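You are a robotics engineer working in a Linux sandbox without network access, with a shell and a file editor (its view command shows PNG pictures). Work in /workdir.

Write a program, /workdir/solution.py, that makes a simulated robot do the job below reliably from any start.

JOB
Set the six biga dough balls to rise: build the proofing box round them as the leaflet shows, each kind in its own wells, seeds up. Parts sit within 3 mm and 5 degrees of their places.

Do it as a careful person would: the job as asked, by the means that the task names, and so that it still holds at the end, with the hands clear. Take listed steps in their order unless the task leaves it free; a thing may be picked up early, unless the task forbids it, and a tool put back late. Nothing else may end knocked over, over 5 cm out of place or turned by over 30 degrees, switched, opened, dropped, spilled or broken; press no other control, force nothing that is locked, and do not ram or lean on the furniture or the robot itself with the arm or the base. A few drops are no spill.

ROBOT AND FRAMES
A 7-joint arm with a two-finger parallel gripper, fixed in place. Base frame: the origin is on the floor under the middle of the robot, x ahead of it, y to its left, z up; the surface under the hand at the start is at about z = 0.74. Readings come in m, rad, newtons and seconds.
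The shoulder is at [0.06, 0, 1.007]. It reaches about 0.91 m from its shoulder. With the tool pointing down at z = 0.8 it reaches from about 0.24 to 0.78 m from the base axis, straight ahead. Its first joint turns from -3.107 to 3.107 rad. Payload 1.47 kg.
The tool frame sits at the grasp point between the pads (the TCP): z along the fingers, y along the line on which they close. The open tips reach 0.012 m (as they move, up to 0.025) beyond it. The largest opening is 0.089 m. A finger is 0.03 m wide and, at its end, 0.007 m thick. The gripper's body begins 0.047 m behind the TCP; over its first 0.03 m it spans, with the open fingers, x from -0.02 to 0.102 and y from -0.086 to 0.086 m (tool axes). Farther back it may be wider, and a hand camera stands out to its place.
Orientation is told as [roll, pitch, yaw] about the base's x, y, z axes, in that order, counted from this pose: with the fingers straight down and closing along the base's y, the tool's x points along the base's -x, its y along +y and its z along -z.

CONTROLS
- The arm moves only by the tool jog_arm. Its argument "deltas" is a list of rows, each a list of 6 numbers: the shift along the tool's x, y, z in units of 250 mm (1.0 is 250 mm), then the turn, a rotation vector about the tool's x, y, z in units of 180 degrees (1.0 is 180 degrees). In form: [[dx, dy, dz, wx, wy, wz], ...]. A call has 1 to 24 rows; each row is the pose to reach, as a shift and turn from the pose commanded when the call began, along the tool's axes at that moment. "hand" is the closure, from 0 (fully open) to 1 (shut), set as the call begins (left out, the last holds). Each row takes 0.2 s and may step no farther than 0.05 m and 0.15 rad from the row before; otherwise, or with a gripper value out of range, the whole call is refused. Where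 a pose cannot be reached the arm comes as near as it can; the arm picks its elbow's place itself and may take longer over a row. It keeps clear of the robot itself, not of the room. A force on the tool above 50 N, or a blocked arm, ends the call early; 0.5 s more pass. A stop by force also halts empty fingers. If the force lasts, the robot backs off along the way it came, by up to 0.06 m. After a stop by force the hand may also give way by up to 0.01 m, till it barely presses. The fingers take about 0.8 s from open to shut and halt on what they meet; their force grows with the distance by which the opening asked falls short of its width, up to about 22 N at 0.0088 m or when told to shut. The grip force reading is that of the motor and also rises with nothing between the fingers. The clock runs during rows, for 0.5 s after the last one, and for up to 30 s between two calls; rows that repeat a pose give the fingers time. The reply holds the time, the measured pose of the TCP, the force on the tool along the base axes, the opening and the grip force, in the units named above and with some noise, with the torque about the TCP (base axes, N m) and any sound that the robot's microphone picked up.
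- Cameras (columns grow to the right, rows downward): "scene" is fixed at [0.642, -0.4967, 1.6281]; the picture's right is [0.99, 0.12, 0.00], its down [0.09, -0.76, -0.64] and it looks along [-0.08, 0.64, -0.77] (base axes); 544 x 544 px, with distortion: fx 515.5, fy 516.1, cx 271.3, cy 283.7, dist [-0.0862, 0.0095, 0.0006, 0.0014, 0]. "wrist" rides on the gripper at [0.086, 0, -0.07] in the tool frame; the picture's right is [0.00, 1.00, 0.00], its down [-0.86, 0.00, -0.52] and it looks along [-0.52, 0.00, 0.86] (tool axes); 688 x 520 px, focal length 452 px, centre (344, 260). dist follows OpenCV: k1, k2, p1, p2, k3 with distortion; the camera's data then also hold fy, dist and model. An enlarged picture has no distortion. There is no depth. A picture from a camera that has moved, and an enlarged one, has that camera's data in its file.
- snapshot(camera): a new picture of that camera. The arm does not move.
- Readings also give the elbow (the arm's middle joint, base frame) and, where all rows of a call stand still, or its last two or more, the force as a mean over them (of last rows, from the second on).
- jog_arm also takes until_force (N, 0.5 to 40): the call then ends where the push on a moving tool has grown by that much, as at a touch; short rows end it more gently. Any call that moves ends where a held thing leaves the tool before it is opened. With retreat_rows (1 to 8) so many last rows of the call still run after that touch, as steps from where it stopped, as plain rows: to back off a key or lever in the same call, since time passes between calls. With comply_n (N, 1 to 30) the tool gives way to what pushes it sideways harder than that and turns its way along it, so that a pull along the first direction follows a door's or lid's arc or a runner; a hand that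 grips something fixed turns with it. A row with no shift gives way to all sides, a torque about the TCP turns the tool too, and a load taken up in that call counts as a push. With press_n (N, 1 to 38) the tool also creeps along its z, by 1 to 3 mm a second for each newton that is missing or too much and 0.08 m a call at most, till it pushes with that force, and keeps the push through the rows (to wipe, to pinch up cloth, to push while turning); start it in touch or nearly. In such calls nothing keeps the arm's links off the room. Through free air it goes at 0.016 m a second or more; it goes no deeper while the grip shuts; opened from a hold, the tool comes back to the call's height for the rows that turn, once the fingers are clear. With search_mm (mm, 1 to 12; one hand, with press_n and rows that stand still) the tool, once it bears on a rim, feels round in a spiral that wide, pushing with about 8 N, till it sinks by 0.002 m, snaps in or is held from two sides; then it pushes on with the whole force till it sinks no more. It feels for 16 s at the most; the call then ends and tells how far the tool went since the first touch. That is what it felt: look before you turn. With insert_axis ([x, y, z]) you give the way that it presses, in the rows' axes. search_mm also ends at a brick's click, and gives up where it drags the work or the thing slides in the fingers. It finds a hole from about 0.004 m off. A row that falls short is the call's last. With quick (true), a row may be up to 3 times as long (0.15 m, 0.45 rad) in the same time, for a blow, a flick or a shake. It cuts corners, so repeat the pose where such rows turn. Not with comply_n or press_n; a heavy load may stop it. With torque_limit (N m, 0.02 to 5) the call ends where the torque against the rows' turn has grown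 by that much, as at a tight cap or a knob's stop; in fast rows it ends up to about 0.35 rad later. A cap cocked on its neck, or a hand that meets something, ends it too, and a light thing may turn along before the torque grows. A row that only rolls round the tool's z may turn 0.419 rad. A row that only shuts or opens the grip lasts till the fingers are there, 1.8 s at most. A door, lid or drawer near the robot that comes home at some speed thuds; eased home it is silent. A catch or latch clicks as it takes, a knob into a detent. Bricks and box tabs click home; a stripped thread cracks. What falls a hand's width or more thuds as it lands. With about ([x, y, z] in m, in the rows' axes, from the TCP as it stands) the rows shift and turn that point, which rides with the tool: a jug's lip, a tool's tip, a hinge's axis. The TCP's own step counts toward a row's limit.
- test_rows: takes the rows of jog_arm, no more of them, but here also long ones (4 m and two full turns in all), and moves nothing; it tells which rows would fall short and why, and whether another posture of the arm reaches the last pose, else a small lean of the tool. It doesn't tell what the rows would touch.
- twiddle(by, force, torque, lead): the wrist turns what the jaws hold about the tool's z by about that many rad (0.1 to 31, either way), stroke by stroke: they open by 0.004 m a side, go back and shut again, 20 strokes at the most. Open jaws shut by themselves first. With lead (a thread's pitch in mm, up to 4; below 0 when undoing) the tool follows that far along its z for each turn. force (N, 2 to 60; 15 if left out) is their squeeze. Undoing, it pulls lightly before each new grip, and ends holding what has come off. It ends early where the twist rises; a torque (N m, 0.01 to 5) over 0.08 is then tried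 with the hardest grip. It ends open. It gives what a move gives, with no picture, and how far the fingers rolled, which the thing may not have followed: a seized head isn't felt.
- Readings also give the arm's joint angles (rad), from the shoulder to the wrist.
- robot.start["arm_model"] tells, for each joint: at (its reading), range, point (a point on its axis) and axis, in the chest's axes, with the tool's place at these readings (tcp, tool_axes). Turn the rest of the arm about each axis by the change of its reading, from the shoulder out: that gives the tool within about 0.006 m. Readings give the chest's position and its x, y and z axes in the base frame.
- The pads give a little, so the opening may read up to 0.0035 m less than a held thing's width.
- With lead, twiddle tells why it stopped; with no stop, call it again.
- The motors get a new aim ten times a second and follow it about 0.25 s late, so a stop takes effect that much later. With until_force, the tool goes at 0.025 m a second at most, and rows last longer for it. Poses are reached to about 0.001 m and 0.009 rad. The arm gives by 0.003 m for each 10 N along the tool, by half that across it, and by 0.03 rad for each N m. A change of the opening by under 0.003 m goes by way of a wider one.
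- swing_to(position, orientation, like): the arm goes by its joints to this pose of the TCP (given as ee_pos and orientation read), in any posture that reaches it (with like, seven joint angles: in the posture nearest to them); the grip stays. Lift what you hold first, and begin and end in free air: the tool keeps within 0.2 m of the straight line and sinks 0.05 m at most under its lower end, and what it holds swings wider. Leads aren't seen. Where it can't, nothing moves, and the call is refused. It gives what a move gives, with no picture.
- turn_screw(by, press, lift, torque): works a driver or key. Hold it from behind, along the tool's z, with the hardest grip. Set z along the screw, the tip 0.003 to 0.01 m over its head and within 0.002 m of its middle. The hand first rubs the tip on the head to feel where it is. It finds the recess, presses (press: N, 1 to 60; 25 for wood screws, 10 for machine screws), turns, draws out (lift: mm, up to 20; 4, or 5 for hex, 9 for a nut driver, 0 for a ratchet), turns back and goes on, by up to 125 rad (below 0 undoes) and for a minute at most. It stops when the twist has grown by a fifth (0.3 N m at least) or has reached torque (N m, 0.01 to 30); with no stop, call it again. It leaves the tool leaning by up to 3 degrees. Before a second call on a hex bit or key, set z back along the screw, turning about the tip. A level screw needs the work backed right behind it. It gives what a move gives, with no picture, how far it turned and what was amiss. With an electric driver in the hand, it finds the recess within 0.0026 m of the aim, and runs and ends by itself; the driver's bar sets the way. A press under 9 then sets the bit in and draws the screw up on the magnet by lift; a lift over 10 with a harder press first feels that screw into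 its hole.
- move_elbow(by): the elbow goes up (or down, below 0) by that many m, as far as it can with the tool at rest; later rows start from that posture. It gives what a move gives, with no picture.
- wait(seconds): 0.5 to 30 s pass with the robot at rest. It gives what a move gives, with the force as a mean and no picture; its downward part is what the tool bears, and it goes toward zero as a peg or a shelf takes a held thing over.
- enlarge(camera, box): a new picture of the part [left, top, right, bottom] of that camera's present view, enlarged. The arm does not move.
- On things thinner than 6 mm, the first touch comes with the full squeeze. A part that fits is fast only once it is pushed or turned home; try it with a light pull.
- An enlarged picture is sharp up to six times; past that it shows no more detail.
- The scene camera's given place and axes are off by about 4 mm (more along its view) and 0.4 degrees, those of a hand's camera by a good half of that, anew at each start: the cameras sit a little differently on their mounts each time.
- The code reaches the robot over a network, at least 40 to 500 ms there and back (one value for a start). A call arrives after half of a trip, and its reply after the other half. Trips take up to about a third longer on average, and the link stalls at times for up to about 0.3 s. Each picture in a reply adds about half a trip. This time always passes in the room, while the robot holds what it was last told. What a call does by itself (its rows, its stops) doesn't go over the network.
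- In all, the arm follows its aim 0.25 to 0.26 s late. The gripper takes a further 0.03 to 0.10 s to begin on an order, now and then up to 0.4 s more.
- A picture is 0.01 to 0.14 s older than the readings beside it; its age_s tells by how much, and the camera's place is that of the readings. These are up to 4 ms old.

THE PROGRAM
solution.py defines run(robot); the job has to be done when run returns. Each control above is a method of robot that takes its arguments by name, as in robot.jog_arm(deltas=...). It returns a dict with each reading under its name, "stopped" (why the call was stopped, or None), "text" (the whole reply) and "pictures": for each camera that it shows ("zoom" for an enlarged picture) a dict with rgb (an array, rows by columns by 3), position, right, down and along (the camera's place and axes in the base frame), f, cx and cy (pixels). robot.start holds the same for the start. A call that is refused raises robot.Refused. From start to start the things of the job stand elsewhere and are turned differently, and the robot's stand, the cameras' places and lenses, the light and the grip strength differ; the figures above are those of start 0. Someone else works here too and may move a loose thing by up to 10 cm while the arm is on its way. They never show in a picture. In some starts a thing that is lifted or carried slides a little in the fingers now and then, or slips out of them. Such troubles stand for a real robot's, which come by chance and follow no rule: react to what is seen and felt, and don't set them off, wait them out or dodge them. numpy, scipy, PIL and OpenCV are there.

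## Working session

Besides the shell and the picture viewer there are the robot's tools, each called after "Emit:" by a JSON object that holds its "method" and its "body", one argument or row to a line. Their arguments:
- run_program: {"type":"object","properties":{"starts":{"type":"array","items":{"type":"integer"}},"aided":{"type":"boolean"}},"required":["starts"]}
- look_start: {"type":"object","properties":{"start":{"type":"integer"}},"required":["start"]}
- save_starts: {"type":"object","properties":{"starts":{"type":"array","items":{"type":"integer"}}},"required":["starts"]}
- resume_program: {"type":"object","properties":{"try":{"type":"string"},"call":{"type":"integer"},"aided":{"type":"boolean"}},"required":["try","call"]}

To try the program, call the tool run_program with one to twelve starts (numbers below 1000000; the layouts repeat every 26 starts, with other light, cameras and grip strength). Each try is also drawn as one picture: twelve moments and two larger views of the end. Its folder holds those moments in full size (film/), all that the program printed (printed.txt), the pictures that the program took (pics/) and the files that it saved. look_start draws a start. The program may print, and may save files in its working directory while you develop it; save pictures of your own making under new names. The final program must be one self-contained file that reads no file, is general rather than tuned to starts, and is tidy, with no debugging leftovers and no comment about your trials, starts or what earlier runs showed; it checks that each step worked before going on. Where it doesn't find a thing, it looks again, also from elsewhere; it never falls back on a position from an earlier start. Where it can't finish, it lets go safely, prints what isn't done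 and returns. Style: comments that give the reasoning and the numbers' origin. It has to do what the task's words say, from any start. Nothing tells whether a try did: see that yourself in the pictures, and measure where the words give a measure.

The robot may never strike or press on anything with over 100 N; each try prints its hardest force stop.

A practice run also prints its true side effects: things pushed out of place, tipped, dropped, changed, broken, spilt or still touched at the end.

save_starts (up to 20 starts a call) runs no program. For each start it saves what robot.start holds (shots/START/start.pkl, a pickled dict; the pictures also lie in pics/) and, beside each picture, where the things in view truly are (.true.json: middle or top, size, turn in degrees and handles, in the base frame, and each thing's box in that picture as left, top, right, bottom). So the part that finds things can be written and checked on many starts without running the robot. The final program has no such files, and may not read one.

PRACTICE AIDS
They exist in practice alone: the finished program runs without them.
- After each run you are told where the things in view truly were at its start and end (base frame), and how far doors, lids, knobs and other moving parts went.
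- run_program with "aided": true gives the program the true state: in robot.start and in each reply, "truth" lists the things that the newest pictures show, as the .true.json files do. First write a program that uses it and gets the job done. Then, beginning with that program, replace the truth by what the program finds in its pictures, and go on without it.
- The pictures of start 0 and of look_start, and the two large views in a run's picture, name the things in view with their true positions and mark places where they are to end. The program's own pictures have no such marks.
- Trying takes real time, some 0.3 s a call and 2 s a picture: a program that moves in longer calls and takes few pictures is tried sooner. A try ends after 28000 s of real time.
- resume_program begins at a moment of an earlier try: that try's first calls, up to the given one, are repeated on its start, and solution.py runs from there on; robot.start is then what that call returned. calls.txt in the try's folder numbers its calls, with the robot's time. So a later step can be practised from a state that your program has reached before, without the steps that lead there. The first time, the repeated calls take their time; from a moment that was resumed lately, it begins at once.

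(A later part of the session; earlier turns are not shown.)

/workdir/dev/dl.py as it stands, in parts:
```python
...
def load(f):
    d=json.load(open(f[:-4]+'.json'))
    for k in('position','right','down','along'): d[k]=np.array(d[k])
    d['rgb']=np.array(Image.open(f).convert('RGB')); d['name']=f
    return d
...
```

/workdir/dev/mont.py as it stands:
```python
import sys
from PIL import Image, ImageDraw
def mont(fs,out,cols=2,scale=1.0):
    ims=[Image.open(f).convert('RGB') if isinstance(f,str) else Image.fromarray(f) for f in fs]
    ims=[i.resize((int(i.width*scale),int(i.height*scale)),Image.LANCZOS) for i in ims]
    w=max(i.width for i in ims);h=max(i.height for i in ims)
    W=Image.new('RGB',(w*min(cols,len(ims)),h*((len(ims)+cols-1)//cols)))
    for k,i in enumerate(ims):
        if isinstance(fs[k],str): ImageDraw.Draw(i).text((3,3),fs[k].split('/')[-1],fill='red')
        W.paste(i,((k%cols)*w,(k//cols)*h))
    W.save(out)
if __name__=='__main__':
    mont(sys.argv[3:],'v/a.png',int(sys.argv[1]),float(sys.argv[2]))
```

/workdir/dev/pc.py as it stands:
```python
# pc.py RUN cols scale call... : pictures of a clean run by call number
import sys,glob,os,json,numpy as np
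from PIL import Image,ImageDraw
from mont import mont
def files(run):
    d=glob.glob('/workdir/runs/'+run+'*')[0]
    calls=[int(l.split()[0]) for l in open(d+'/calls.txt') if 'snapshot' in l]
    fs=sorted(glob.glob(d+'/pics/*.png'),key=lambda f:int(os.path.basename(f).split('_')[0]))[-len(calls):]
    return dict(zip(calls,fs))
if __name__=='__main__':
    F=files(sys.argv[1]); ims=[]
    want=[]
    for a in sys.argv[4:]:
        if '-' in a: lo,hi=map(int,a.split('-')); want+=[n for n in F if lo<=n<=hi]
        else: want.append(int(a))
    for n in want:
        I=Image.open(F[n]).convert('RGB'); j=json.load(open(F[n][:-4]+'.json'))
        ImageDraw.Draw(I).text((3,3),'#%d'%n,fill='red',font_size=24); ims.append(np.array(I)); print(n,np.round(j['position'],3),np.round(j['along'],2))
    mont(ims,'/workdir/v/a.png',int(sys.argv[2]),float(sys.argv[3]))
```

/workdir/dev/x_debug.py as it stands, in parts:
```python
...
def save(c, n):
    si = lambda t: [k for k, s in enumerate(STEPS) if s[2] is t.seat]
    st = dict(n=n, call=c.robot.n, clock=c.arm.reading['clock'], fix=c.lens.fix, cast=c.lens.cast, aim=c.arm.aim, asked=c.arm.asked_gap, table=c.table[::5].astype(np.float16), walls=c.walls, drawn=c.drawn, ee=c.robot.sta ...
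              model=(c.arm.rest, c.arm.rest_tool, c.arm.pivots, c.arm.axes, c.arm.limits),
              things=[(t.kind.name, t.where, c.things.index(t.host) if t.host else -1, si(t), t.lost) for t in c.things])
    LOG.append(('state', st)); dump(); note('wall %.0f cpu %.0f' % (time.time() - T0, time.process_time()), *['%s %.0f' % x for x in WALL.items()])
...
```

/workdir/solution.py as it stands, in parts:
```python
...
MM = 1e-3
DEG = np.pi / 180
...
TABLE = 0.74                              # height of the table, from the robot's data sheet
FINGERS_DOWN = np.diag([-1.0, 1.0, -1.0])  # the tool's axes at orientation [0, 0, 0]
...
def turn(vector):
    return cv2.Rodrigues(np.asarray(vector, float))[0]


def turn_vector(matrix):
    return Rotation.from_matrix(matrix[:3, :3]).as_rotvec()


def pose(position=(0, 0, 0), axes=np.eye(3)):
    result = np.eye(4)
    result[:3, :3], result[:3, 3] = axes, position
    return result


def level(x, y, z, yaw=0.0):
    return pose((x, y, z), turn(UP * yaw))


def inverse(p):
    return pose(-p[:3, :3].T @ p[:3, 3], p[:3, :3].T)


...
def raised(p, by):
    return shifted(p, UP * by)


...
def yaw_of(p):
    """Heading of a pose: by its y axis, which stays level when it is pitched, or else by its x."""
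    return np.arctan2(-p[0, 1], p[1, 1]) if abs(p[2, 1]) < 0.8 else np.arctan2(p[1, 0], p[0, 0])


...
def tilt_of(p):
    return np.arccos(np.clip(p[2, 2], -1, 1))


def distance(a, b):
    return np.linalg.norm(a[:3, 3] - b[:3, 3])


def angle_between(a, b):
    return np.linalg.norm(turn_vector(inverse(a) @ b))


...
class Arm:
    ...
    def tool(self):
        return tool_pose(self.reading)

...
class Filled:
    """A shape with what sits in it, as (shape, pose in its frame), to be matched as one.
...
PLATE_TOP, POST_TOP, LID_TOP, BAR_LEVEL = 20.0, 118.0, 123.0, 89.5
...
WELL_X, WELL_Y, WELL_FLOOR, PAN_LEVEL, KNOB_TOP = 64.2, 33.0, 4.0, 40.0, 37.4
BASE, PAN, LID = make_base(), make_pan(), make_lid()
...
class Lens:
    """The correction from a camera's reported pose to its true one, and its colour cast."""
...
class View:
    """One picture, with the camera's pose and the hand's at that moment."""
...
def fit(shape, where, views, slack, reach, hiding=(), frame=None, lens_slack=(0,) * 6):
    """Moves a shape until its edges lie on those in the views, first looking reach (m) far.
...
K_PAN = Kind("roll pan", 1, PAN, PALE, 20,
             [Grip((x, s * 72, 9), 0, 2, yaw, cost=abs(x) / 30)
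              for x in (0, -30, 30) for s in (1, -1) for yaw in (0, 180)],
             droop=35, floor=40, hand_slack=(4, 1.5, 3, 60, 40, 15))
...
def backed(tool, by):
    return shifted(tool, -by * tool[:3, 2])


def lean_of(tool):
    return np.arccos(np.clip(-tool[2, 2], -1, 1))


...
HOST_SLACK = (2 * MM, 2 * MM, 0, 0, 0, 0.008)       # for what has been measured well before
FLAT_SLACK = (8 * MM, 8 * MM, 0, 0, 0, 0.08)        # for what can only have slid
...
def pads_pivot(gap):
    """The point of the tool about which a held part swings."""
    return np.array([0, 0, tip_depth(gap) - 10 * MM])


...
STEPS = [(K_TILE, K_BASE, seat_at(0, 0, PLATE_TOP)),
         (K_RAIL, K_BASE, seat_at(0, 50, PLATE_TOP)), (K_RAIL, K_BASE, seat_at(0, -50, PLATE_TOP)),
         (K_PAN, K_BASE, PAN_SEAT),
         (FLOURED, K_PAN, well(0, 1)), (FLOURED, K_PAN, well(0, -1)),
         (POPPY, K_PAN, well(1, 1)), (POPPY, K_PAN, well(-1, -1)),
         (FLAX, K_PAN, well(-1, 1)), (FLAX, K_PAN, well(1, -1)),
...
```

```bash
cd /workdir; sed -n 1375,1490p solution.py; grep -n "    def jog" solution.py; sed -n "$(grep -n '    def jog' solution.py | cut -d: -f1),+75p" solution.py; grep -n "^K_PAN" -A6 solution.py; sed -n 498,515p solution.py; python3 dev/pc.py 047_start335 3 0.66 114 117 119 124 127 151 175 180 132
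```

```text
class Cell:
    """The arm, its camera, and what is known to stand on the table."""

    def __init__(self, robot):
        self.robot, self.arm, self.lens = robot, Arm(robot), Lens()
        self.things = [Thing(kind) for kind in KINDS for _ in range(kind.count)]
        self.held = self.grip = None        # the thing held, and the grip it was taken in
        self.in_hand = None                 # its pose in the tool frame
        self.table = np.zeros((0, 2))       # points at which the table has been seen bare
        self.walls = np.zeros((0, 3))       # each row times (x, y, 1) is the distance from one

    def picture(self):
        view = View({**self.arm.reading, **self.robot.snapshot(camera="wrist")}, "wrist", self.lens)
        if self.held:
            view.load = [(self.held.kind.shape, view.tool @ self.in_hand)]
        return view

    def others(self, thing):
        return [t for t in self.things if t is not thing and t is not self.held]

    def obstacles(self, besides=None, near=None):
        cloud = np.vstack([np.zeros((0, 3))] + [t.cloud for t in self.others(besides)])
        return cloud if near is None else cloud[np.hypot(*(cloud - near[:3, 3]).T[:2]) < 0.35]

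    def from_walls(self, points):
        return (points[:, :2] @ self.walls[:, :2].T + self.walls[:, 2]).min(1, initial=1.0)

    def room(self, tool, gap, cloud, laden=False):
        """How far the hand, and what it holds if laden, is from table, walls and cloud."""
        boxes = hand_boxes(gap)
        corners = apply(tool, box_corners(boxes))
        near = ((cloud > corners.min(0) - 0.03) & (cloud < corners.max(0) + 0.03)).all(1)
        least = min(corners[:, 2].min() - TABLE, self.from_walls(corners).min(),
                    box_distance(apply(inverse(tool), cloud[near]), boxes))
        if laden and self.held:
            shape, where = self.held.kind.shape, tool @ self.in_hand
            least = min(least, self.from_walls(apply(where, shape.corners)).min(),
                        box_distance(apply(inverse(where), cloud), shape.box[None]))
        return least

    def ceiling(self):
        """The height above which there is nothing but the leaflet."""
        tops = [(t.kind.shape.corners @ t.where[2, :3]).max() + t.where[2, 3] for t in self.things
                if t.kind is not K_LEAFLET and t is not self.held]
        return max(tops + [TABLE + POST_TOP * MM]) + OVERHEAD

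    def aloft(self, tool, gap, laden):
        """The pose from which the hand can travel: over a load, or back along the fingers."""
        lowest = apply(tool, box_corners(hand_boxes(gap)))[:, 2].min()
        if laden and self.held:
            load = apply(tool @ self.in_hand, self.held.kind.shape.corners)
            lowest = min(lowest, load[:, 2].min() - self.held.kind.droop)
        short = max(self.ceiling() - lowest, 0)
        aside = np.zeros(2) if laden and self.held else tool[:2, 2] / tool[2, 2]
        way = np.r_[aside / max(np.linalg.norm(aside) / 0.7, 1), 1]
        return self.arm.within_reach(shifted(tool, short * way)) if short else tool

    def goes_straight(self, start, goal):
        """Large parts are carried level and in a line; the joints' own way is surer otherwise."""
        return self.held is not None and max(lean_of(start), lean_of(goal)) < 10 * DEG

    def leg(self, start, goal):
        """Poses on the way from start to goal."""
        first, last = self.arm.posture(start), self.arm.posture(goal)
        if last is None:
            return None
        first = self.arm.joints if first is None else first
        shares = np.linspace(0, 1, int(np.abs(last - first).max() / 0.15) + 6)[1:-1]
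        poses = [self.arm.forward(first + s * (last - first))[0] for s in shares]
        if self.goes_straight(start, goal):
            for s, p in zip(shares, poses):
                p[:3, 3] = start[:3, 3] + s * (goal[:3, 3] - start[:3, 3])
        return poses

    def rise(self):
        """Lifts the hand over all parts and, by a wall or the leaflet, draws it away from that."""
        arm, cloud = self.arm, self.obstacles()
        up = self.aloft(arm.aim, arm.gap, True)
        if distance(up, arm.aim) > 2 * MM:
            arm.move(up, step=0.025)

        def room(tool):
            return self.room(tool, arm.gap if self.held else FULL_GAP, cloud, True)

        if room(up) < 11 * MM:
            around = [shifted(up, (*way, 0.01)) for way in circle(0.045, sides=12)]
            arm.move(max([up] + [p for p in around if arm.posture(p) is not None], key=room))

    def travel(self, goal):
        """Goes to a pose aloft: directly, or by a point higher up and nearer to the robot."""
        self.rise()
        start, cloud = self.arm.aim, self.obstacles()
        (a, _), (b, _) = self.arm.bearing(start[:3, 3]), self.arm.bearing(goal[:3, 3])
        routes = [[goal]] + [[raised(start, up), raised(goal, up), goal] for up in (0.03, 0.07)]
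        for radius, up, p in itertools.product((0.45, 0.36), (0.04, 0.12), (goal, start)):
            z = max(start[2, 3], goal[2, 3]) + up
            via = pose(self.arm.pivots[0] * (1, 1, 0) + turn(UP * (a + b) / 2) @ (radius, 0, z),
                       tool_axes(yaw_of(p)))
            routes.append([via, goal])
        for route in routes:
            legs = [self.leg(*ends) for ends in zip([start] + route, route)]
            if all(leg is not None and all(self.room(p, self.arm.gap, cloud, True) > 10 * MM
                                           for p in leg) for leg in legs):
                for leg, p in zip(legs, route):
                    try:
                        if self.goes_straight(self.arm.aim, p):
                            self.arm.move(p, spin=self.arm.spin_to(p))
                        else:
                            self.arm.swing(p)
                    except self.robot.Refused:      # the robot found no way of its own
                        self.arm.move(*leg, p)
                return
        raise Trouble("no free way for the hand")

    def look_at(self, target, reach, heading=None, pitch=CAMERA_LEAN):
        """Takes a picture of target, as nearly from the wanted side and slant as there is room."""
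217:    def jog(self, poses, **options):
    def jog(self, poses, **options):
        """Runs through the poses; returns why the robot stopped early, or None."""
        for first in range(0, len(poses), 20):
            part = poses[first:first + 20]
            local = [inverse(self.aim) @ p for p in part]
            rows = [np.r_[p[:3, 3] / 0.25, turn_vector(p) / np.pi].tolist() for p in local]
            self.read(self.robot.jog_arm(deltas=rows, **options))
            start, self.aim = self.aim, part[-1]
            if (self.reading["stopped"] or distance(self.aim, self.tool) > 6 * MM
                    or angle_between(self.aim, self.tool) > 0.05):
                # After a touch the robot aims at how far it got along its way; after any
                # other stop, at where it stands.
                way = unit(self.aim[:3, 3] - start[:3, 3])
                got = shifted(start, way * (way @ (self.tool - start)[:3, 3]))
                self.aim = got if "row's line" in self.reading["text"] else self.tool
                return self.reading["stopped"] or "the arm fell short"
        return None

    @staticmethod
    def line(start, goal, step=0.04, spin=None):
        """Poses along the straight way to the goal, eased at both ends.

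        spin is the turn about the vertical, where the short way round is not wanted."""
        spin = wrap(yaw_of(goal) - yaw_of(start)) if spin is None else spin
        lean = turn_vector(turn(-UP * spin) @ goal[:3, :3] @ start[:3, :3].T)
        rows = max(distance(start, goal) / step, (abs(spin) + np.linalg.norm(lean)) / 0.14)
        speeds = np.ones(max(int(np.ceil(rows)), 1))
        if len(speeds) > 2:
            speeds = np.r_[0.5, speeds[1:], 0.5]
        return [pose(start[:3, 3] + s * (goal[:3, 3] - start[:3, 3]),
                     turn(UP * spin * s) @ turn(lean * s) @ start[:3, :3])
                for s in np.cumsum(speeds) / speeds.sum()]

    def move(self, *corners, step=0.04, spin=None):
        """Straight moves through free air. Each corner's row is repeated, so that the arm
        comes to rest there and does not cut it."""
        stop = self.jog([p for start, goal in zip((self.aim, *corners), corners)
                         for p in self.line(start, goal, step, spin) + [goal]])
        if stop:
            raise Trouble(f"a move ended early ({stop})")

    def settle(self, goal, point, tries=3):
        """Brings a point that rides with the tool, and the tool's axes, as near to goal as the
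        drives allow. They move in whole steps, so the aim is changed by whole steps too."""
        for _ in range(tries):
            spin = whole_steps(turn_vector(goal @ inverse(self.tool)), TURN_STEP)
            turned = pose(self.tool[:3, 3], turn(spin) @ self.tool[:3, :3])
            shift = whole_steps(apply(goal, point) - apply(turned, point), SHIFT_STEP)
            if not (spin.any() or shift[:2].any() or abs(shift[2]) > SHIFT_STEP):
                break
            self.move(pose(self.aim[:3, 3] + shift, turn(spin) @ self.aim[:3, :3]))

    def feel(self):
        """The mean force and torque on the tool at rest."""
        self.jog([self.aim] * 3)
        return np.r_[self.reading["force"], self.reading["moment"]]

    def spin_to(self, goal):
        """The turn about the vertical that keeps the last joint inside its range."""
        q = self.posture(goal)
        if q is None:
            raise Trouble("a pose is out of reach")
        short = wrap(yaw_of(goal) - yaw_of(self.aim))
        swept = self.bearing(goal[:3, 3])[0] - self.bearing(self.aim[:3, 3])[0]
        wanted = swept - (q[6] - self.joints[6])
        return wanted + wrap(short - wanted)

    def swing(self, goal):
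        """A move by the joints, which also brings the elbow back up."""
        q = self.posture(goal)
        if q is None:
            raise Trouble("a pose is out of reach")
        angles = Rotation.from_matrix(goal[:3, :3] @ FINGERS_DOWN).as_euler("xyz")
        self.read(self.robot.swing_to(position=goal[:3, 3].tolist(), orientation=angles.tolist(),
                                      like=q.tolist()))
        self.aim = goal
1122:K_PAN = Kind("roll pan", 1, PAN, PALE, 20,
1123-             [Grip((x, s * 72, 9), 0, 2, yaw, cost=abs(x) / 30)
1124-              for x in (0, -30, 30) for s in (1, -1) for yaw in (0, 180)],
1125-             droop=35, floor=40, hand_slack=(4, 1.5, 3, 60, 40, 15))
1126-FLOURED = ball_kind("floured", DOUGHY)
1127-POPPY = ball_kind("poppy seed", BLUE_SEEDS)
1128-FLAX = ball_kind("flax seed", BROWN_SEEDS)
def make_pan():
    """A floor, a thin wall, and a ring round each well. The metal mirrors the room, so only
    the flat tops of wall and rings, which are always bright, are used as edges."""
    solids = [block((-101, 101), (-71, 71), (0, 3))]
    for s in (1, -1):
        solids += [block((-100, 100), (s * 71, s * 73), (0, 23.7)),
                   block((s * 101, s * 103), (-70, 70), (0, 23.7))]
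    marks = []
    for out, sign in ((2.1, 1), (-0.1, -1)):
        for s in (1, -1):
            marks += [marked(s * np.array([(88, 71 + out), (-88, 71 + out)]), 23.7, sign, False),
                      marked(s * np.array([(101 + out, -58), (101 + out, 58)]), 23.7, sign, False)]
    for x, y in itertools.product((-WELL_X, 0, WELL_X), (-WELL_Y, WELL_Y)):
        solids.append(lathe([(28, 3), (28, 8.4)], 12, x, y))
        marks += [marked(circle(27.9, x, y), 8.4), marked(circle(25.9, x, y), 8.4, -1)]
    return Shape(solids, GREY, marks, outlined=0)


114 [0.205 0.449 0.969] [ 0.37 -0.37 -0.85]
117 [0.611 0.402 0.968] [ 0.4  -0.35 -0.85]
119 [0.613 0.403 0.886] [ 0.36 -0.37 -0.85]
124 [0.615 0.399 1.01 ] [ 0.44 -0.32 -0.84]
127 [0.225 0.5   1.011] [ 0.36 -0.38 -0.86]
151 [0.226 0.502 1.015] [ 0.36 -0.38 -0.85]
175 [0.225 0.5   1.013] [ 0.36 -0.38 -0.86]
180 [0.692 0.118 1.233] [-0.41 -0.08 -0.91]
132 [0.689 0.115 1.235] [-0.41 -0.07 -0.91]
```

View /workdir/v/a.png

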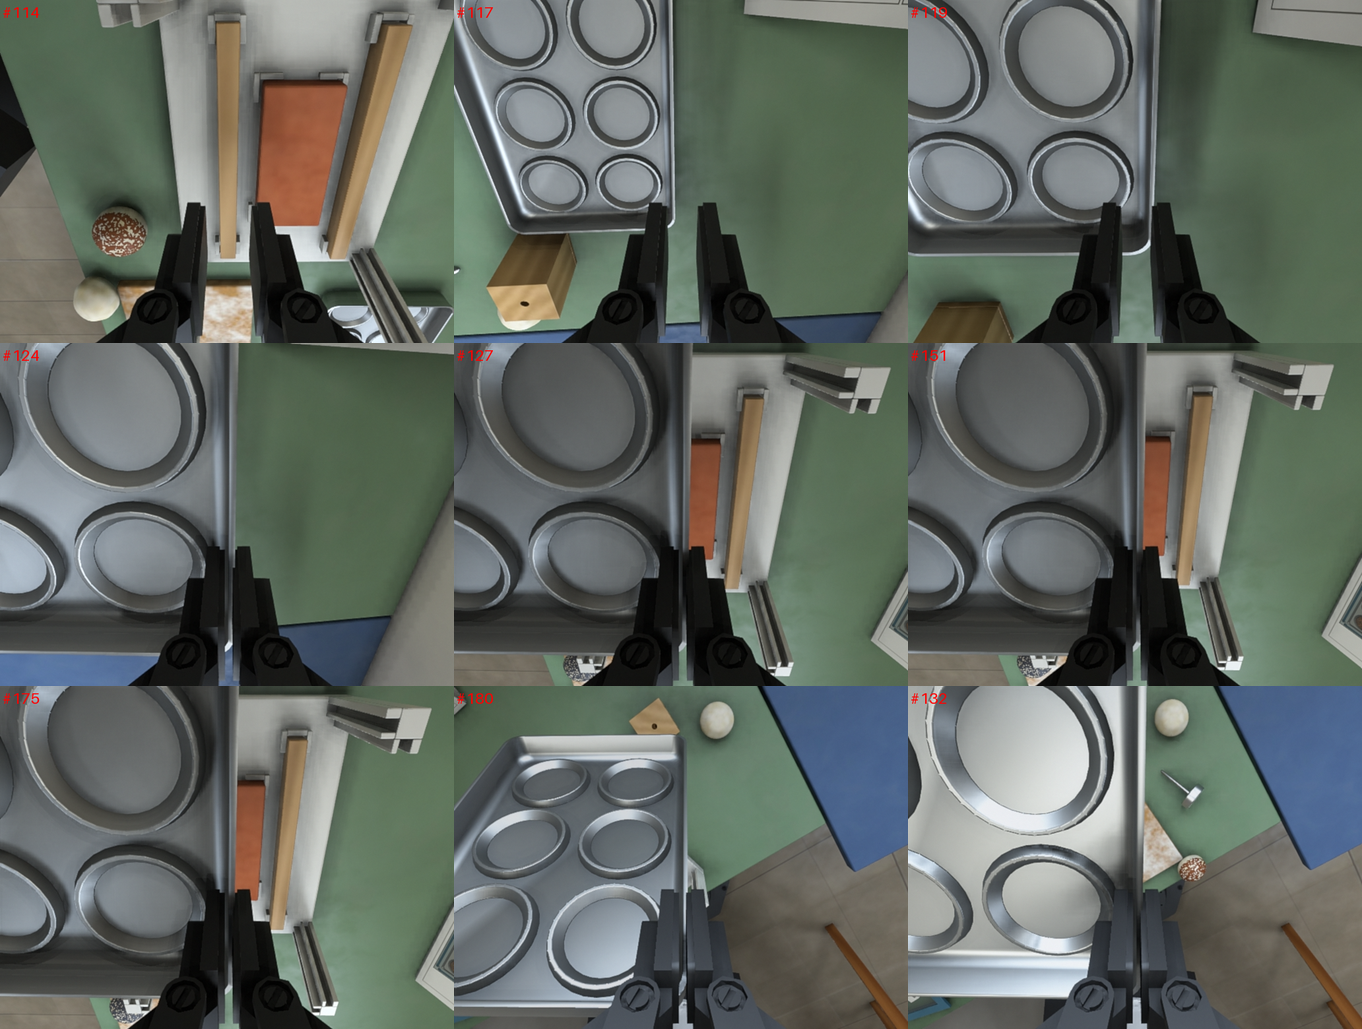

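```bash
cd /workdir; sed -n 608,662p solution.py; sed -n 716,772p solution.py; sed -n 966,984p solution.py; cat > /tmp/t1.py <<'E'
import sys,json,numpy as np
sys.path[:0]=['/workdir','/workdir/dev']
from solution import *
from pc import files
from PIL import Image
F=files('047_start335')
print(json.load(open(F[124][:-4]+'.json')))
E
python3 /tmp/t1.py; ls dev/*.py | tr '\n' ' '; grep -ln "from pc import" dev/*.py /tmp/*.py
```

```text
class View:
    """One picture, with the camera's pose and the hand's at that moment."""

    def __init__(self, reading, camera, lens):
        picture = reading["pictures"][camera]
        self.lens, self.tool, self.gap = lens, tool_pose(reading), reading["finger_gap"]
        self.rgb = blurred(picture["rgb"].astype(np.float32), 0.6)
        # Ratios of colours stay the same in light and shade, hence the logarithm.
        self.log = np.log(self.rgb + 6)
        self.hues = self.log[..., ::2] - self.log[..., 1:2]
        axes = np.column_stack([picture["right"], picture["down"], picture["along"]])
        self.reported = pose(picture["position"], Rotation.from_matrix(axes).as_matrix())
        self.focal = np.array([picture["f"], picture.get("fy", picture["f"])])
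        self.centre = np.array([picture["cx"], picture["cy"]]) - 0.5
        self.size = np.array(self.rgb.shape[1::-1])
        self.load = []                      # (shape, pose) of what the hand holds
        self.free = np.ones(self.rgb.shape[:2], np.uint8)
        for low, high in hand_boxes(self.gap)[:8]:
            corners = list(itertools.product(*zip(low - 1.5 * MM, high + 1.5 * MM)))
            pixels, depth = self.project(apply(self.tool, corners))
            if depth.min() > 0:
                cv2.fillConvexPoly(self.free, cv2.convexHull(pixels.astype(np.int32)), 0)

    @property
    def camera(self):
        return self.reported @ self.lens.fix

    @property
    def eye(self):
        return self.camera[:3, 3]

    def project(self, points):
        local = apply(inverse(self.camera), points)
        depth = local[..., 2]
        return self.centre + self.focal * local[..., :2] / np.maximum(depth, 1e-3)[..., None], depth

    def cover(self, parts):
        """A mask of the pixels that the parts, given as (shape, pose), take up."""
        mask = np.zeros_like(self.free)
        for shape, where in parts:
            for solid in shape.solids:
                pixels, depth = self.project(apply(where, solid.corners))
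                if depth.min() > 0.01:
                    cv2.fillConvexPoly(mask, cv2.convexHull(pixels.round().astype(np.int32)), 1)
        return cv2.dilate(mask, np.ones((5, 5), np.uint8))

    def shows(self, points, border=3):
        """Which points lie in the picture and not behind a finger."""
        pixels, depth = self.project(points)
        good = (depth > 0.02) & ((pixels > border) & (pixels < self.size - 1 - border)).all(-1)
        u, v = pixels[good].round().astype(int).T
        good[good] = self.free[v, u] > 0
        return good


def fit(shape, where, views, slack, reach, hiding=(), frame=None, lens_slack=(0,) * 6):
    """Moves a shape until its edges lie on those in the views, first looking reach (m) far.

    slack holds how far it may be from the first guess, as three shifts (m) and three turns
    (rad) along the axes of frame; a 0 holds that direction. With lens_slack the camera's
    mounting is fitted too."""
    frame = pose(where[:3, 3]) if frame is None else frame
    slack = np.r_[slack, lens_slack]
    free, lens = slack > 0, views[0].lens
    first, first_fix, state = where, lens.fix, np.zeros(12)
    for number, share in enumerate((1, 0.7, 0.45, 0.25, 0, 0)):
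        if number % 2 == 0:
            edges = [visible_edges(view, shape, where, hiding) for view in views]
        matches, strength, window = [], [], []
        for view, rows in zip(views, edges):
            if len(rows):
                # Errors count in pixels, or in the shape's own roughness where that is more.
                scale = view.focal[0] / np.median(view.project(apply(where, rows[:, 0]))[1])
                least = max(1.0, shape.rough * scale)
                wide = max(share * reach * scale, 2 * least)
                pixels, normal, step = find_edges(view, where, rows, wide)
                matches.append((view, rows[:, 0], pixels, normal / least))
                strength, window = np.r_[strength, step], np.r_[window, [wide / least] * len(rows)]
        if not matches:
            lens.fix = first_fix
            return Fit(first, 0, 0)
        weight = (strength > WEAKEST_EDGE) * np.minimum(strength / (np.median(strength) + 1), 1)
        for cut in (window, window * 0.7, np.maximum(window * 0.5, 1.2)):
            errors, jacobians = [], []
            for view, local, pixels, normal in matches:
                points = apply(where, local)
                seen = apply(inverse(view.camera), points)
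                errors.append(np.sum(normal * (pixels - view.project(points)[0]), 1))
                pull = normal * view.focal / seen[:, 2:]
                pull = np.c_[pull, -np.sum(pull * seen[:, :2], 1) / seen[:, 2]]
                in_frame = pull @ view.camera[:3, :3].T @ frame[:3, :3]
                lever = apply(inverse(frame), points) - state[:3]
                jacobians.append(np.c_[in_frame, np.cross(lever, in_frame),
                                       -pull, -np.cross(seen, pull)])
            error, jacobian = np.concatenate(errors), np.vstack(jacobians)[:, free]
            # Neighbouring edge points share their errors, so each counts for little.
            w = 0.3 * weight * np.maximum(1 - (error / cut) ** 2, 0) ** 2
            prior = 1 / slack[free] ** 2
            state[free] += np.linalg.solve(jacobian.T @ (w[:, None] * jacobian) + np.diag(prior),
                                           jacobian.T @ (w * error) - prior * state[free])
            where = frame @ pose(state[:3], turn(state[3:6])) @ inverse(frame) @ first
            lens.fix = first_fix @ pose(state[6:9], turn(state[9:]))
    # A part that has slid along its length still matches its long edges, so both sorts of
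    # edge must be found, and in the newest view, unless that hides them.
    found = (np.abs(error) < 1.2) & (weight > 0)
    newest, lengthwise = found[len(found) - len(edges[-1]):], np.abs(edges[-1][:, 1, 0]) > 0.7
    firm = min((newest[sort].sum() + 2) / (sort.sum() + 2) for sort in (lengthwise, ~lengthwise))
    return Fit(where, found.sum() / max(len(found), 100), firm)


SEED_LINE = 14 * MM                       # the seeds reach down to about a ball's widest part

class Grip:
    """A way to hold a part: the tool's pose in the part's frame, and the width held.

    The pads' middle line runs through point, and the tips end that far beyond it (mm).
    A hand that leans outward reaches farther, so a light part may be taken with the pads
    askew by some degrees; it turns flat to them as it comes free."""

    def __init__(self, point, beyond, width, yaw, pitch=0, roll=0, askew=0, cost=0.0):
        axes = tool_axes(yaw * DEG, pitch * DEG) @ turn((roll * DEG, 0, 0))
        self.width, self.cost = width * MM, cost + bool(askew) + abs(askew) / 10
        depth = beyond * MM - tip_depth(self.width)
        self.tool = pose(np.array(point) * MM + depth * axes[:, 2], axes)
        pivot = pose((0, 0, -depth))
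        self.taking = self.tool @ pivot @ pose(axes=turn((askew * DEG, 0, 0))) @ inverse(pivot)
        # The openings with which the fingers come and go; there is little room in the box.
        self.coming, self.going = self.width + 10 * MM, self.width + 4 * MM
        self.steepest = 58 * DEG            # leaning farther, the wrist comes near the table


{'position': [0.6153, 0.3992, 1.0105], 'right': [0.7049, 0.7023, 0.0985], 'down': [0.5566, -0.634, 0.5369], 'along': [0.4396, -0.3237, -0.8378], 'f': 451.7, 'cx': 344.0, 'cy': 260.0, 'age_s': 0.032}
dev/S.py dev/S_old.py dev/build.py dev/clean_v1.py dev/clean_v2.py dev/clean_v3.py dev/clean_v4.py dev/dl.py dev/ed.py dev/ends.py dev/explore_head.py dev/inh.py dev/mont.py dev/ms.py dev/off.py dev/pc.py dev/res.py dev/rl.py dev/st.py dev/sv.py dev/t1.py dev/t10.py dev/t100.py dev/t101.py dev/t102.py dev/t103.py dev/t104.py dev/t105.py dev/t106.py dev/t107.py dev/t108.py dev/t109.py dev/t11.py dev/t110.py dev/t111.py dev/t112.py dev/t113.py dev/t114.py dev/t115.py dev/t116.py dev/t117.py dev/t118.py dev/t119.py dev/t12.py dev/t120.py dev/t121.py dev/t13.py dev/t14.py dev/t15.py dev/t16.py dev/t17.py dev/t18.py dev/t19.py dev/t2.py dev/t20.py dev/t21.py dev/t22.py dev/t23.py dev/t24.py dev/t25.py dev/t26.py dev/t27.py dev/t28.py dev/t29.py dev/t3.py dev/t30.py dev/t31.py dev/t32.py dev/t33.py dev/t34.py dev/t4.py dev/t40.py dev/t41.py dev/t42.py dev/t43.py dev/t44.py dev/t45.py dev/t46.py dev/t47.py dev/t48.py dev/t49.py dev/t5.py dev/t50.py dev/t51.py dev/t52.py dev/t53.py dev/t54.py dev/t55.py dev/t56.py dev/t57.py dev/t58.py dev/t59.py dev/t6.py dev/t60.py dev/t61.py dev/t62.py dev/t63.py dev/t64.py dev/t65.py dev/t66.py dev/t67.py dev/t68.py dev/t69.py dev/t7.py dev/t70.py dev/t71.py dev/t72.py dev/t73.py dev/t74.py dev/t75.py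 dev/t76.py dev/t77.py dev/t78.py dev/t79.py dev/t8.py dev/t80.py dev/t81.py dev/t82.py dev/t83.py dev/t84.py dev/t85.py dev/t86.py dev/t87.py dev/t88.py dev/t89.py dev/t9.py dev/t90.py dev/t91.py dev/t92.py dev/t93.py dev/t94.py dev/t95.py dev/t96.py dev/t97.py dev/t98.py dev/t99.py dev/tl.py dev/tt.py dev/x_aided.py dev/x_balls.py dev/x_close.py dev/x_collect.py dev/x_debug.py dev/x_pane.py dev/x_q.py dev/x_run.py dev/x_run2.py dev/x_side.py dev/x_survey.py dev/x_tilt.py dev/x_tmp.py dev/zb.py dev/zz.py /tmp/t1.py
```

```bash
cd /workdir; cat > /tmp/t1.py <<'E'
import sys,json,numpy as np
sys.path[:0]=['/workdir','/workdir/dev']
from solution import *
from pc import files
from PIL import Image
F=files('047_start335')
def mk(n,lens):
    j=json.load(open(F[n][:-4]+'.json')); j['rgb']=np.array(Image.open(F[n]).convert('RGB'))
    cam=pose(j['position'],Rotation.from_matrix(np.column_stack([j['right'],j['down'],j['along']])).as_matrix())
    s=0.52;c=np.sqrt(1-s*s)
    cit=pose((0.086,0,-0.07),np.column_stack([(0,1,0),(-c,0,-s),(-s,0,c)]))
    t=cam@inverse(cit)
    r=dict(ee_pos=t[:3,3],orientation=Rotation.from_matrix(t[:3,:3]@FINGERS_DOWN).as_euler('xyz'),finger_gap=0.002 if n>120 else 0.012,pictures={'wrist':j})
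    return View(r,'wrist',lens)
L=Lens()
pan=level(0.621,0.293,TABLE,-46*DEG)
v=mk(119,L); print('tool in pan',np.round((inverse(pan)@v.tool)[:3,3]*1000,1))
g=min(K_PAN.grips,key=lambda g:distance(backed(pan@g.tool,0.04),v.tool)+angle_between(pan@g.tool,v.tool))
ih=inverse(g.tool); print(np.round(g.tool[:3,3]*1000,1), PAN_LEVEL, POST_TOP)
for n in (124,127,175,180):
    v=mk(n,L); pads=v.tool@pose(pads_pivot(v.gap)); last=v.tool@ih
    print(n,'lean',round(lean_of(v.tool)/DEG,1),np.round(v.tool[:3,3],3))
    R=[]
    for slid in (0,4,8):
      for sw in ((-10,-5,0,5,10) if n<180 else range(-60,61,15)):
        for ro in (0,):
            guess=raised(pads@pose(axes=turn((ro*DEG,sw*DEG,0)))@inverse(pads)@last,-slid*MM)
            f=fit(PAN,guess,[v],K_PAN.hand_slack,6*MM,frame=pads)
            d=inverse(pads)@f.where@inverse(last)@pads
            R.append((round(f.support,2),slid,sw,ro,np.round(d[:3,3]*1000,1).tolist(),np.round(turn_vector(d)/DEG,1).tolist(),round(tilt_of(f.where)/DEG,1)))
    print('  first',R[2])
    for r in sorted(R,reverse=True)[:4]: print('  ',r)
E
timeout 100 python3 /tmp/t1.py | sed 's/np.float64//g'; python3 dev/pc.py 047_start337 4 0.5 110-140
```

```text
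tool in pan [ 1.  71.  75.8]
[ 0.  72.  33.6] 40.0 118.0
124 lean 5.8 [0.682 0.342 0.943]
  first ((0.63), 0, 0, 0, [-0.1, 1.9, 1.8], [-1.0, -0.2, -0.1], (6.8))
   ((0.63), 8, 0, 0, [-0.2, 1.9, 1.9], [-0.9, -0.2, -0.1], (6.8))
   ((0.63), 8, -5, 0, [-0.2, 1.9, 1.9], [-0.9, -0.2, -0.1], (6.8))
   ((0.63), 4, 5, 0, [-0.2, 1.9, 1.8], [-1.0, -0.2, -0.1], (6.8))
   ((0.63), 4, 0, 0, [-0.1, 1.9, 1.8], [-1.0, -0.2, -0.1], (6.8))
127 lean 1.1 [0.285 0.439 0.941]
  first ((0.55), 0, 0, 0, [-1.4, 1.5, 3.7], [-0.0, -0.7, 0.3], (1.2))
   ((0.61), 8, 0, 0, [-0.3, 1.9, 2.1], [-0.8, -0.1, -0.0], (0.3))
   ((0.6), 4, 5, 0, [-0.3, 1.9, 2.1], [-0.8, -0.1, -0.0], (0.3))
   ((0.6), 0, 5, 0, [-0.3, 1.9, 2.0], [-0.8, -0.1, -0.0], (0.3))
   ((0.56), 4, -10, 0, [-1.4, 1.5, 3.8], [0.0, -0.8, 0.4], (1.3))
175 lean 0.9 [0.285 0.438 0.943]
  first ((0.58), 0, 0, 0, [-0.6, 1.8, 2.5], [-0.6, -0.1, 0.1], (0.3))
   ((0.62), 8, 0, 0, [-0.3, 1.8, 2.1], [-0.8, -0.0, -0.0], (0.2))
   ((0.62), 4, 5, 0, [-0.3, 1.9, 2.0], [-0.8, 0.0, -0.0], (0.2))
   ((0.62), 0, 5, 0, [-0.3, 1.9, 1.9], [-0.8, 0.0, -0.0], (0.1))
   ((0.59), 4, 0, 0, [-0.5, 1.8, 2.4], [-0.6, -0.1, 0.1], (0.2))
180 lean 6.9 [0.616 0.103 1.153]
  first ((0.19), 0, -30, 0, [-3.1, 1.9, -1.4], [-2.0, -24.4, -0.0], (17.6))
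   ((0.2), 8, -45, 0, [-4.2, 1.9, 7.6], [-0.9, -42.6, 0.2], (35.7))
   ((0.2), 8, -60, 0, [-0.9, 2.1, 4.7], [-0.9, -57.5, -0.1], (50.6))
   ((0.2), 4, -60, 0, [4.6, 1.3, -1.3], [-1.6, -60.9, 0.3], (54.0))
   ((0.19), 4, -30, 0, [-3.4, 1.8, -1.2], [-2.0, -24.0, 0.0], (17.2))
111 [0.5   0.454 0.888] [-0.41  0.31 -0.85]
116 [0.497 0.451 0.998] [-0.41  0.31 -0.85]
118 [0.498 0.343 0.995] [-0.37  0.39 -0.84]
121 [0.461 0.378 0.881] [-0.36  0.38 -0.86]
132 [0.46  0.379 0.968] [-0.36  0.38 -0.86]
135 [0.488 0.542 0.967] [-0.37  0.37 -0.85]
137 [0.49  0.544 0.888] [-0.39  0.34 -0.86]
```

View /workdir/v/a.png

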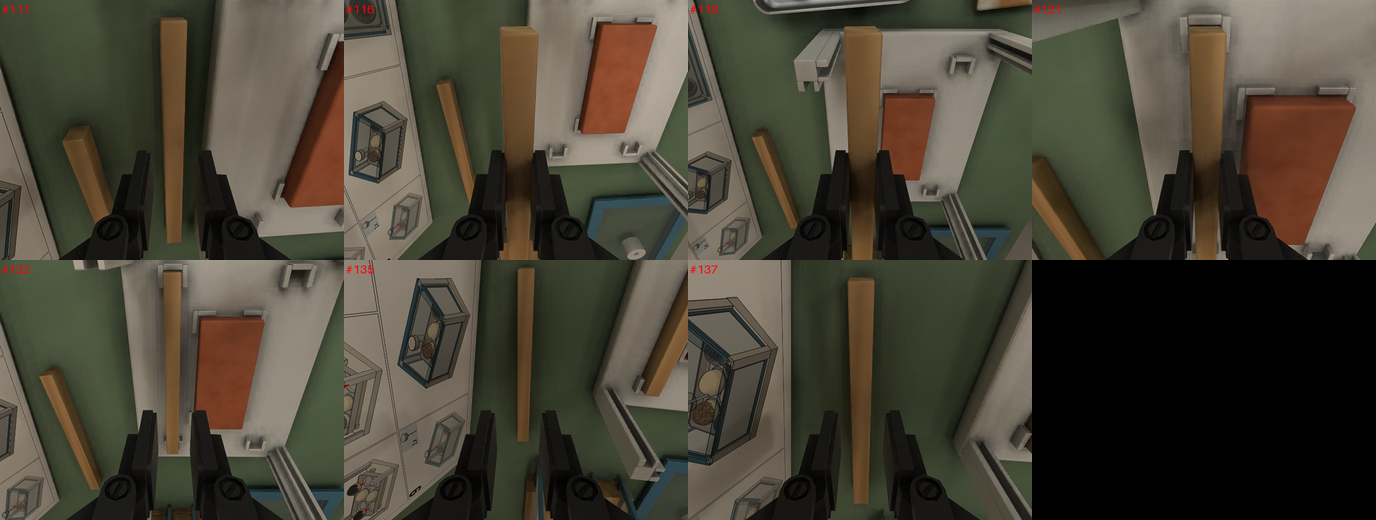

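```bash
cd /workdir; sed -n 479,497p solution.py; sed -n 1024,1047p solution.py; sed -n "$(grep -n 'def within_reach' solution.py | cut -d: -f1),+18p" solution.py; sed -i '/^pan=level/,$d' /tmp/t1.py; cat >> /tmp/t1.py <<'E'
base=level(0.320,0.405,TABLE,-45*DEG)
fig=Filled(BASE,[(k.shape,s) for k,_,s in STEPS[:3]])
pan=level(0.621,0.293,TABLE,-46*DEG); v=mk(119,L)
g=min(K_PAN.grips,key=lambda g:distance(backed(pan@g.tool,0.04),v.tool)+angle_between(pan@g.tool,v.tool)); ih=inverse(g.tool)
def show(f):
    d=inverse(base)@f.where; return (round(float(f.support),2),round(float(f.firm),2),np.round(d[:2,3]*1000,1).tolist(),round(float(yaw_of(d))/DEG,1))
for n in (105,114,127,138,140,144,151,162,175):
    v=mk(n,L)
    if n>120: v.load=[(PAN,v.tool@ih)]
    R=[show(fit(fig,base@level(x*MM,y*MM,0),[v],np.array(FLAT_SLACK),5*MM,(),base)) for x in (-6,0,6) for y in (-6,0,6)]
    print(n,'host',show(fit(fig,base,[v],np.array(HOST_SLACK),5*MM,(),base)),'best',sorted(R,reverse=True)[:2])
    if n in(127,151,175):
        d=inverse(base)@v.tool@ih; print('    pan in base',np.round(d[:3,3]*1000,1),round(yaw_of(d)/DEG,1))
E
timeout 100 python3 /tmp/t1.py
```

```text
def make_base():
    """Plate and posts. Each post has two slots between thin lips."""
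    tops = (mirrored((109.5, 123), (79.5, 93))
            + mirrored((102.5, 109.5), (79.5, 82.3)) + mirrored((102.5, 109.5), (88.7, 93))
            + mirrored((109.5, 112.3), (72.5, 79.5)) + mirrored((118.7, 123), (72.5, 79.5)))
    solids = [block((-123.2, 123.2), (-93.2, 93.2), (0, PLATE_TOP), 1.3)]
    solids += [block(x, y, (PLATE_TOP, POST_TOP)) for x, y in tops]
    rim = [(102.5, 93), (102.5, 88.7), (109.5, 88.7), (109.5, 82.3), (102.5, 82.3),
           (102.5, 79.5), (109.5, 79.5), (109.5, 72.5), (112.3, 72.5), (112.3, 79.5),
           (118.7, 79.5), (118.7, 72.5), (123, 72.5), (123, 93)]
    marks = [marked(np.array(rim) * (sx, sy), POST_TOP, sx * sy) for sx, sy in CORNERS]
    seat = [(84.5, 38.5), (101, 38.5), (101, 61.5), (84.5, 61.5), (84.5, 57.7), (97, 57.7),
            (97, 42.3), (84.5, 42.3)]
    corner = [(61, 12), (65, 12), (65, 32), (45, 32), (45, 28), (61, 28)]
    for (rim, top), (sx, sy) in itertools.product(((seat, 29.7), (corner, 25.7)), CORNERS):
        marks.append(marked(np.array(rim) * (sx, sy), top, sx * sy))
    return Shape(solids, (0.5, 0, 0.5), marks, outlined=1)


class Kind:
    """What is known of a kind of thing; lengths are given in mm.

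    count   how many there are
    face    the height at which its tint shows from above
    turns   how many turns about its z leave it the same
    entry   how deep it goes into its seat
    spare   how far over its seat it may seem to come to rest, as it is held
    doubt   how far a picture may misjudge its distance when it is held
    droop   how far its end may sink on the way, should it swing in the fingers
    levels  the heights over the table at which it may stand
    floor   the height at which it comes to lie if it falls into the box
    The slacks tell how far a picture may correct its pose at rest and in the hand (mm, mrad)."""

    def __init__(self, name, count, shape, tint, face, grips=(), turns=2, entry=0, spare=3.5,
                 doubt=0.7, droop=0, levels=(0,), floor=None, rest_slack=(8, 8, 1, 2, 2, 80),
                 hand_slack=(4, 0.7, 3, 8, 60, 8)):
        self.name, self.count, self.shape, self.grips = name, count, shape, grips
        self.tint, self.spare = tint, spare * MM
        self.face, self.entry, self.doubt, self.droop = np.array([face, entry, doubt, droop]) * MM
        self.levels, self.floor = TABLE + np.array(levels) * MM, floor and TABLE + floor * MM
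        self.turns = [level(0, 0, 0, 2 * np.pi * k / turns) for k in range(turns)]
        self.rest_slack, self.hand_slack = np.array(rest_slack) * MM, np.array(hand_slack) * MM

    def within_reach(self, goal):
        """The pose, leaning outward (or inward, if near) as far as the arm needs to get there."""
        heading, radius = self.bearing(goal[:3, 3])
        for lean in np.arange(0, 25, 3) * DEG * np.sign(radius - 0.4):
            leaning = pose(goal[:3, 3], turn(turn(UP * heading) @ (0, -lean, 0)) @ goal[:3, :3])
            if self.posture(leaning, 0.2) is not None:
                return leaning
        return goal

    def read(self, reply):
        self.reading = reply
        self.knocks += "passed its limit" in (reply["stopped"] or "")

    def jog(self, poses, **options):
        """Runs through the poses; returns why the robot stopped early, or None."""
        for first in range(0, len(poses), 20):
            part = poses[first:first + 20]
            local = [inverse(self.aim) @ p for p in part]
            rows = [np.r_[p[:3, 3] / 0.25, turn_vector(p) / np.pi].tolist() for p in local]
105 host (0.55, 0.51, [0.3, 0.8], -0.0) best [(0.55, 0.51, [0.3, 0.8], -0.0), (0.55, 0.5, [0.3, 0.8], -0.0)]
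114 host (0.73, 0.71, [0.7, 0.5], -0.1) best [(0.73, 0.71, [0.7, 0.5], -0.1), (0.5, 0.14, [-4.3, 0.3], -0.2)]
127 host (0.96, 0.95, [1.2, -0.2], -0.1) best [(0.96, 0.95, [1.2, -0.2], -0.1), (0.96, 0.95, [1.2, -0.2], -0.1)]
    pan in base [-48.7 -74.  168.5] 0.1
138 host (0.84, 0.81, [1.1, -0.9], 0.1) best [(0.84, 0.81, [1.1, -0.9], 0.1), (0.54, 0.29, [5.9, -0.8], 0.1)]
140 host (0.76, 0.72, [0.9, 0.1], 0.1) best [(0.76, 0.72, [0.9, 0.1], 0.1), (0.76, 0.72, [0.9, 0.1], 0.1)]
144 host (0.92, 0.89, [-0.5, -0.2], 0.0) best [(0.92, 0.89, [-0.5, -0.2], 0.0), (0.92, 0.89, [-0.5, -0.2], 0.0)]
151 host (0.94, 0.9, [1.0, -0.5], -0.1) best [(0.94, 0.91, [1.0, -0.5], -0.1), (0.6, 0.28, [2.5, -0.6], -0.1)]
    pan in base [-48.8 -71.7 172.2] -0.1
162 host (0.82, 0.77, [0.6, -0.9], 0.0) best [(0.82, 0.77, [0.7, -1.0], 0.0), (0.54, 0.3, [5.7, -0.9], 0.0)]
175 host (0.9, 0.82, [1.3, -0.5], -0.0) best [(0.9, 0.83, [1.3, -0.5], -0.0), (0.59, 0.28, [4.4, -0.5], -0.0)]
    pan in base [-48.4 -73.6 170.3] -0.1
```

```bash
cd /workdir; cat > solution.py <<'E'
def run(robot):
    print(robot.start["text"])
    print(robot.snapshot(camera="wrist")["text"])
    robot.enlarge(camera="scene", box=[170, 180, 370, 380])
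    print(robot.wait(seconds=1)["text"])
E
```

```text
(no output)
```

Emit:
{"method": "resume_program", "body": {
  "try": "047_start335",
  "call": 129
}}

```text
start 335: the program ran to its end; ended at 247 s after 3 calls; force stops 0; side effects: proof pan is still touched; picture: runs/048_start335/film.png
truly, at the start (base frame, m): proofing box base middle [0.32, 0.405, 0.799], turned -45.0 degrees; terracotta warming tile middle [0.164, 0.338, 0.748], turned 122.0 degrees; roll pan middle [0.621, 0.293, 0.752], turned -46.0 degrees; wooden rail middle [0.386, 0.536, 0.75], turned 137.0 degrees; wooden rail middle [0.481, 0.554, 0.75], turned -47.0 degrees; floured dough ball middle [0.308, 0.142, 0.763], turned 106.0 degrees; floured dough ball middle [0.704, 0.066, 0.758], turned -122.0 degrees; poppy seed dough ball middle [0.4, 0.128, 0.77], turned -52.0 degrees; poppy seed dough ball middle [0.516, 0.146, 0.77], turned -146.0 degrees; flax seed dough ball middle [0.475, -0.026, 0.762], turned -75.0 degrees; flax seed dough ball middle [0.272, 0.238, 0.758], turned -30.0 degrees; short side pane middle [0.196, 0.655, 0.797], turned -33.0 degrees; short side pane middle [0.218, 0.689, 0.797], turned -33.0 degrees; long side pane middle [0.24, 0.722, 0.797], turned -33.0 degrees; long side pane middle [0.262, 0.755, 0.797], turned -33.0 degrees; proofing box lid middle [0.035, 0.58, 0.759], turned -57.0 degrees
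truly, at the end (base frame, m): proofing box base middle [0.32, 0.405, 0.799], turned -45.0 degrees; terracotta warming tile middle [0.321, 0.406, 0.768], turned 135.0 degrees; roll pan middle [0.276, 0.452, 0.87], turned -45.0 degrees; wooden rail middle [0.285, 0.371, 0.77], turned -45.0 degrees; wooden rail middle [0.356, 0.44, 0.77], turned 135.0 degrees; floured dough ball middle [0.308, 0.142, 0.763], turned 106.0 degrees; floured dough ball middle [0.704, 0.066, 0.758], turned -122.0 degrees; poppy seed dough ball middle [0.4, 0.128, 0.77], turned -52.0 degrees; poppy seed dough ball middle [0.516, 0.146, 0.77], turned -146.0 degrees; flax seed dough ball middle [0.475, -0.026, 0.762], turned -75.0 degrees; flax seed dough ball middle [0.272, 0.238, 0.758], turned -30.0 degrees; short side pane middle [0.196, 0.655, 0.797], turned -33.0 degrees; short side pane middle [0.218, 0.689, 0.797], turned -33.0 degrees; long side pane middle [0.24, 0.722, 0.797], turned -33.0 degrees; long side pane middle [0.262, 0.755, 0.797], turned -33.0 degrees; proofing box lid middle [0.035, 0.58, 0.759], turned -57.0 degrees
clock: 244.7
ee_pos: [0.3717, 0.4558, 0.8936]
orientation: [-0.017, -0.004, -0.791]
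force: [1.1, 0.5, -1.5]
moment: [0.05, -0.21, 0.0]
finger_gap: 0.0031
gripper_force: 25.8
joint angles: [0.836, 0.36, 0.152, 1.791, -0.063, 1.014, -1.337]
elbow: [0.1565, 0.1199, 1.2614]
joints allow a turn about the tool's z of: [5.061, -2.269]
chest position: [0.0, 0.0, 1.0068]
chest axes: [[1.0, 0.0, 0.0], [0.0, 1.0, 0.0], [0.0, 0.0, 1.0]]
stopped in row 4: the force on the tool changed by as much as was asked; the commanded pose now lies on the row's line, as far along as the tool got
taken
clock: 246.5
ee_pos: [0.3717, 0.456, 0.8938]
orientation: [-0.017, -0.004, -0.791]
force: [0.8, -0.4, -2.2]
mean force: [0.17, -0.08, -2.03]
moment: [-0.01, -0.23, -0.02]
finger_gap: 0.0031
gripper_force: 25.1
joint angles: [0.836, 0.36, 0.154, 1.791, -0.063, 1.014, -1.337]
elbow: [0.1565, 0.1199, 1.2614]
chest position: [0.0, 0.0, 1.0068]
chest axes: [[1.0, 0.0, 0.0], [0.0, 1.0, 0.0], [0.0, 0.0, 1.0]]
```

```bash
cd /workdir; cp dev/clean_v4.py solution.py; d=$(ls -d runs/048*/); ls $d/pics; python3 - <<E
import glob
from PIL import Image
fs=sorted(glob.glob('$d/pics/*.png'))[-2:]
im=[Image.open(f).convert('RGB') for f in fs]
o=Image.new('RGB',(sum(i.width for i in im),max(i.height for i in im)));x=0
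for i in im:o.paste(i,(x,0));x+=i.width
o.save('v/a.png')
E
```

```text
155_wrist.json
155_wrist.png
156_zoom.json
156_zoom.png
```

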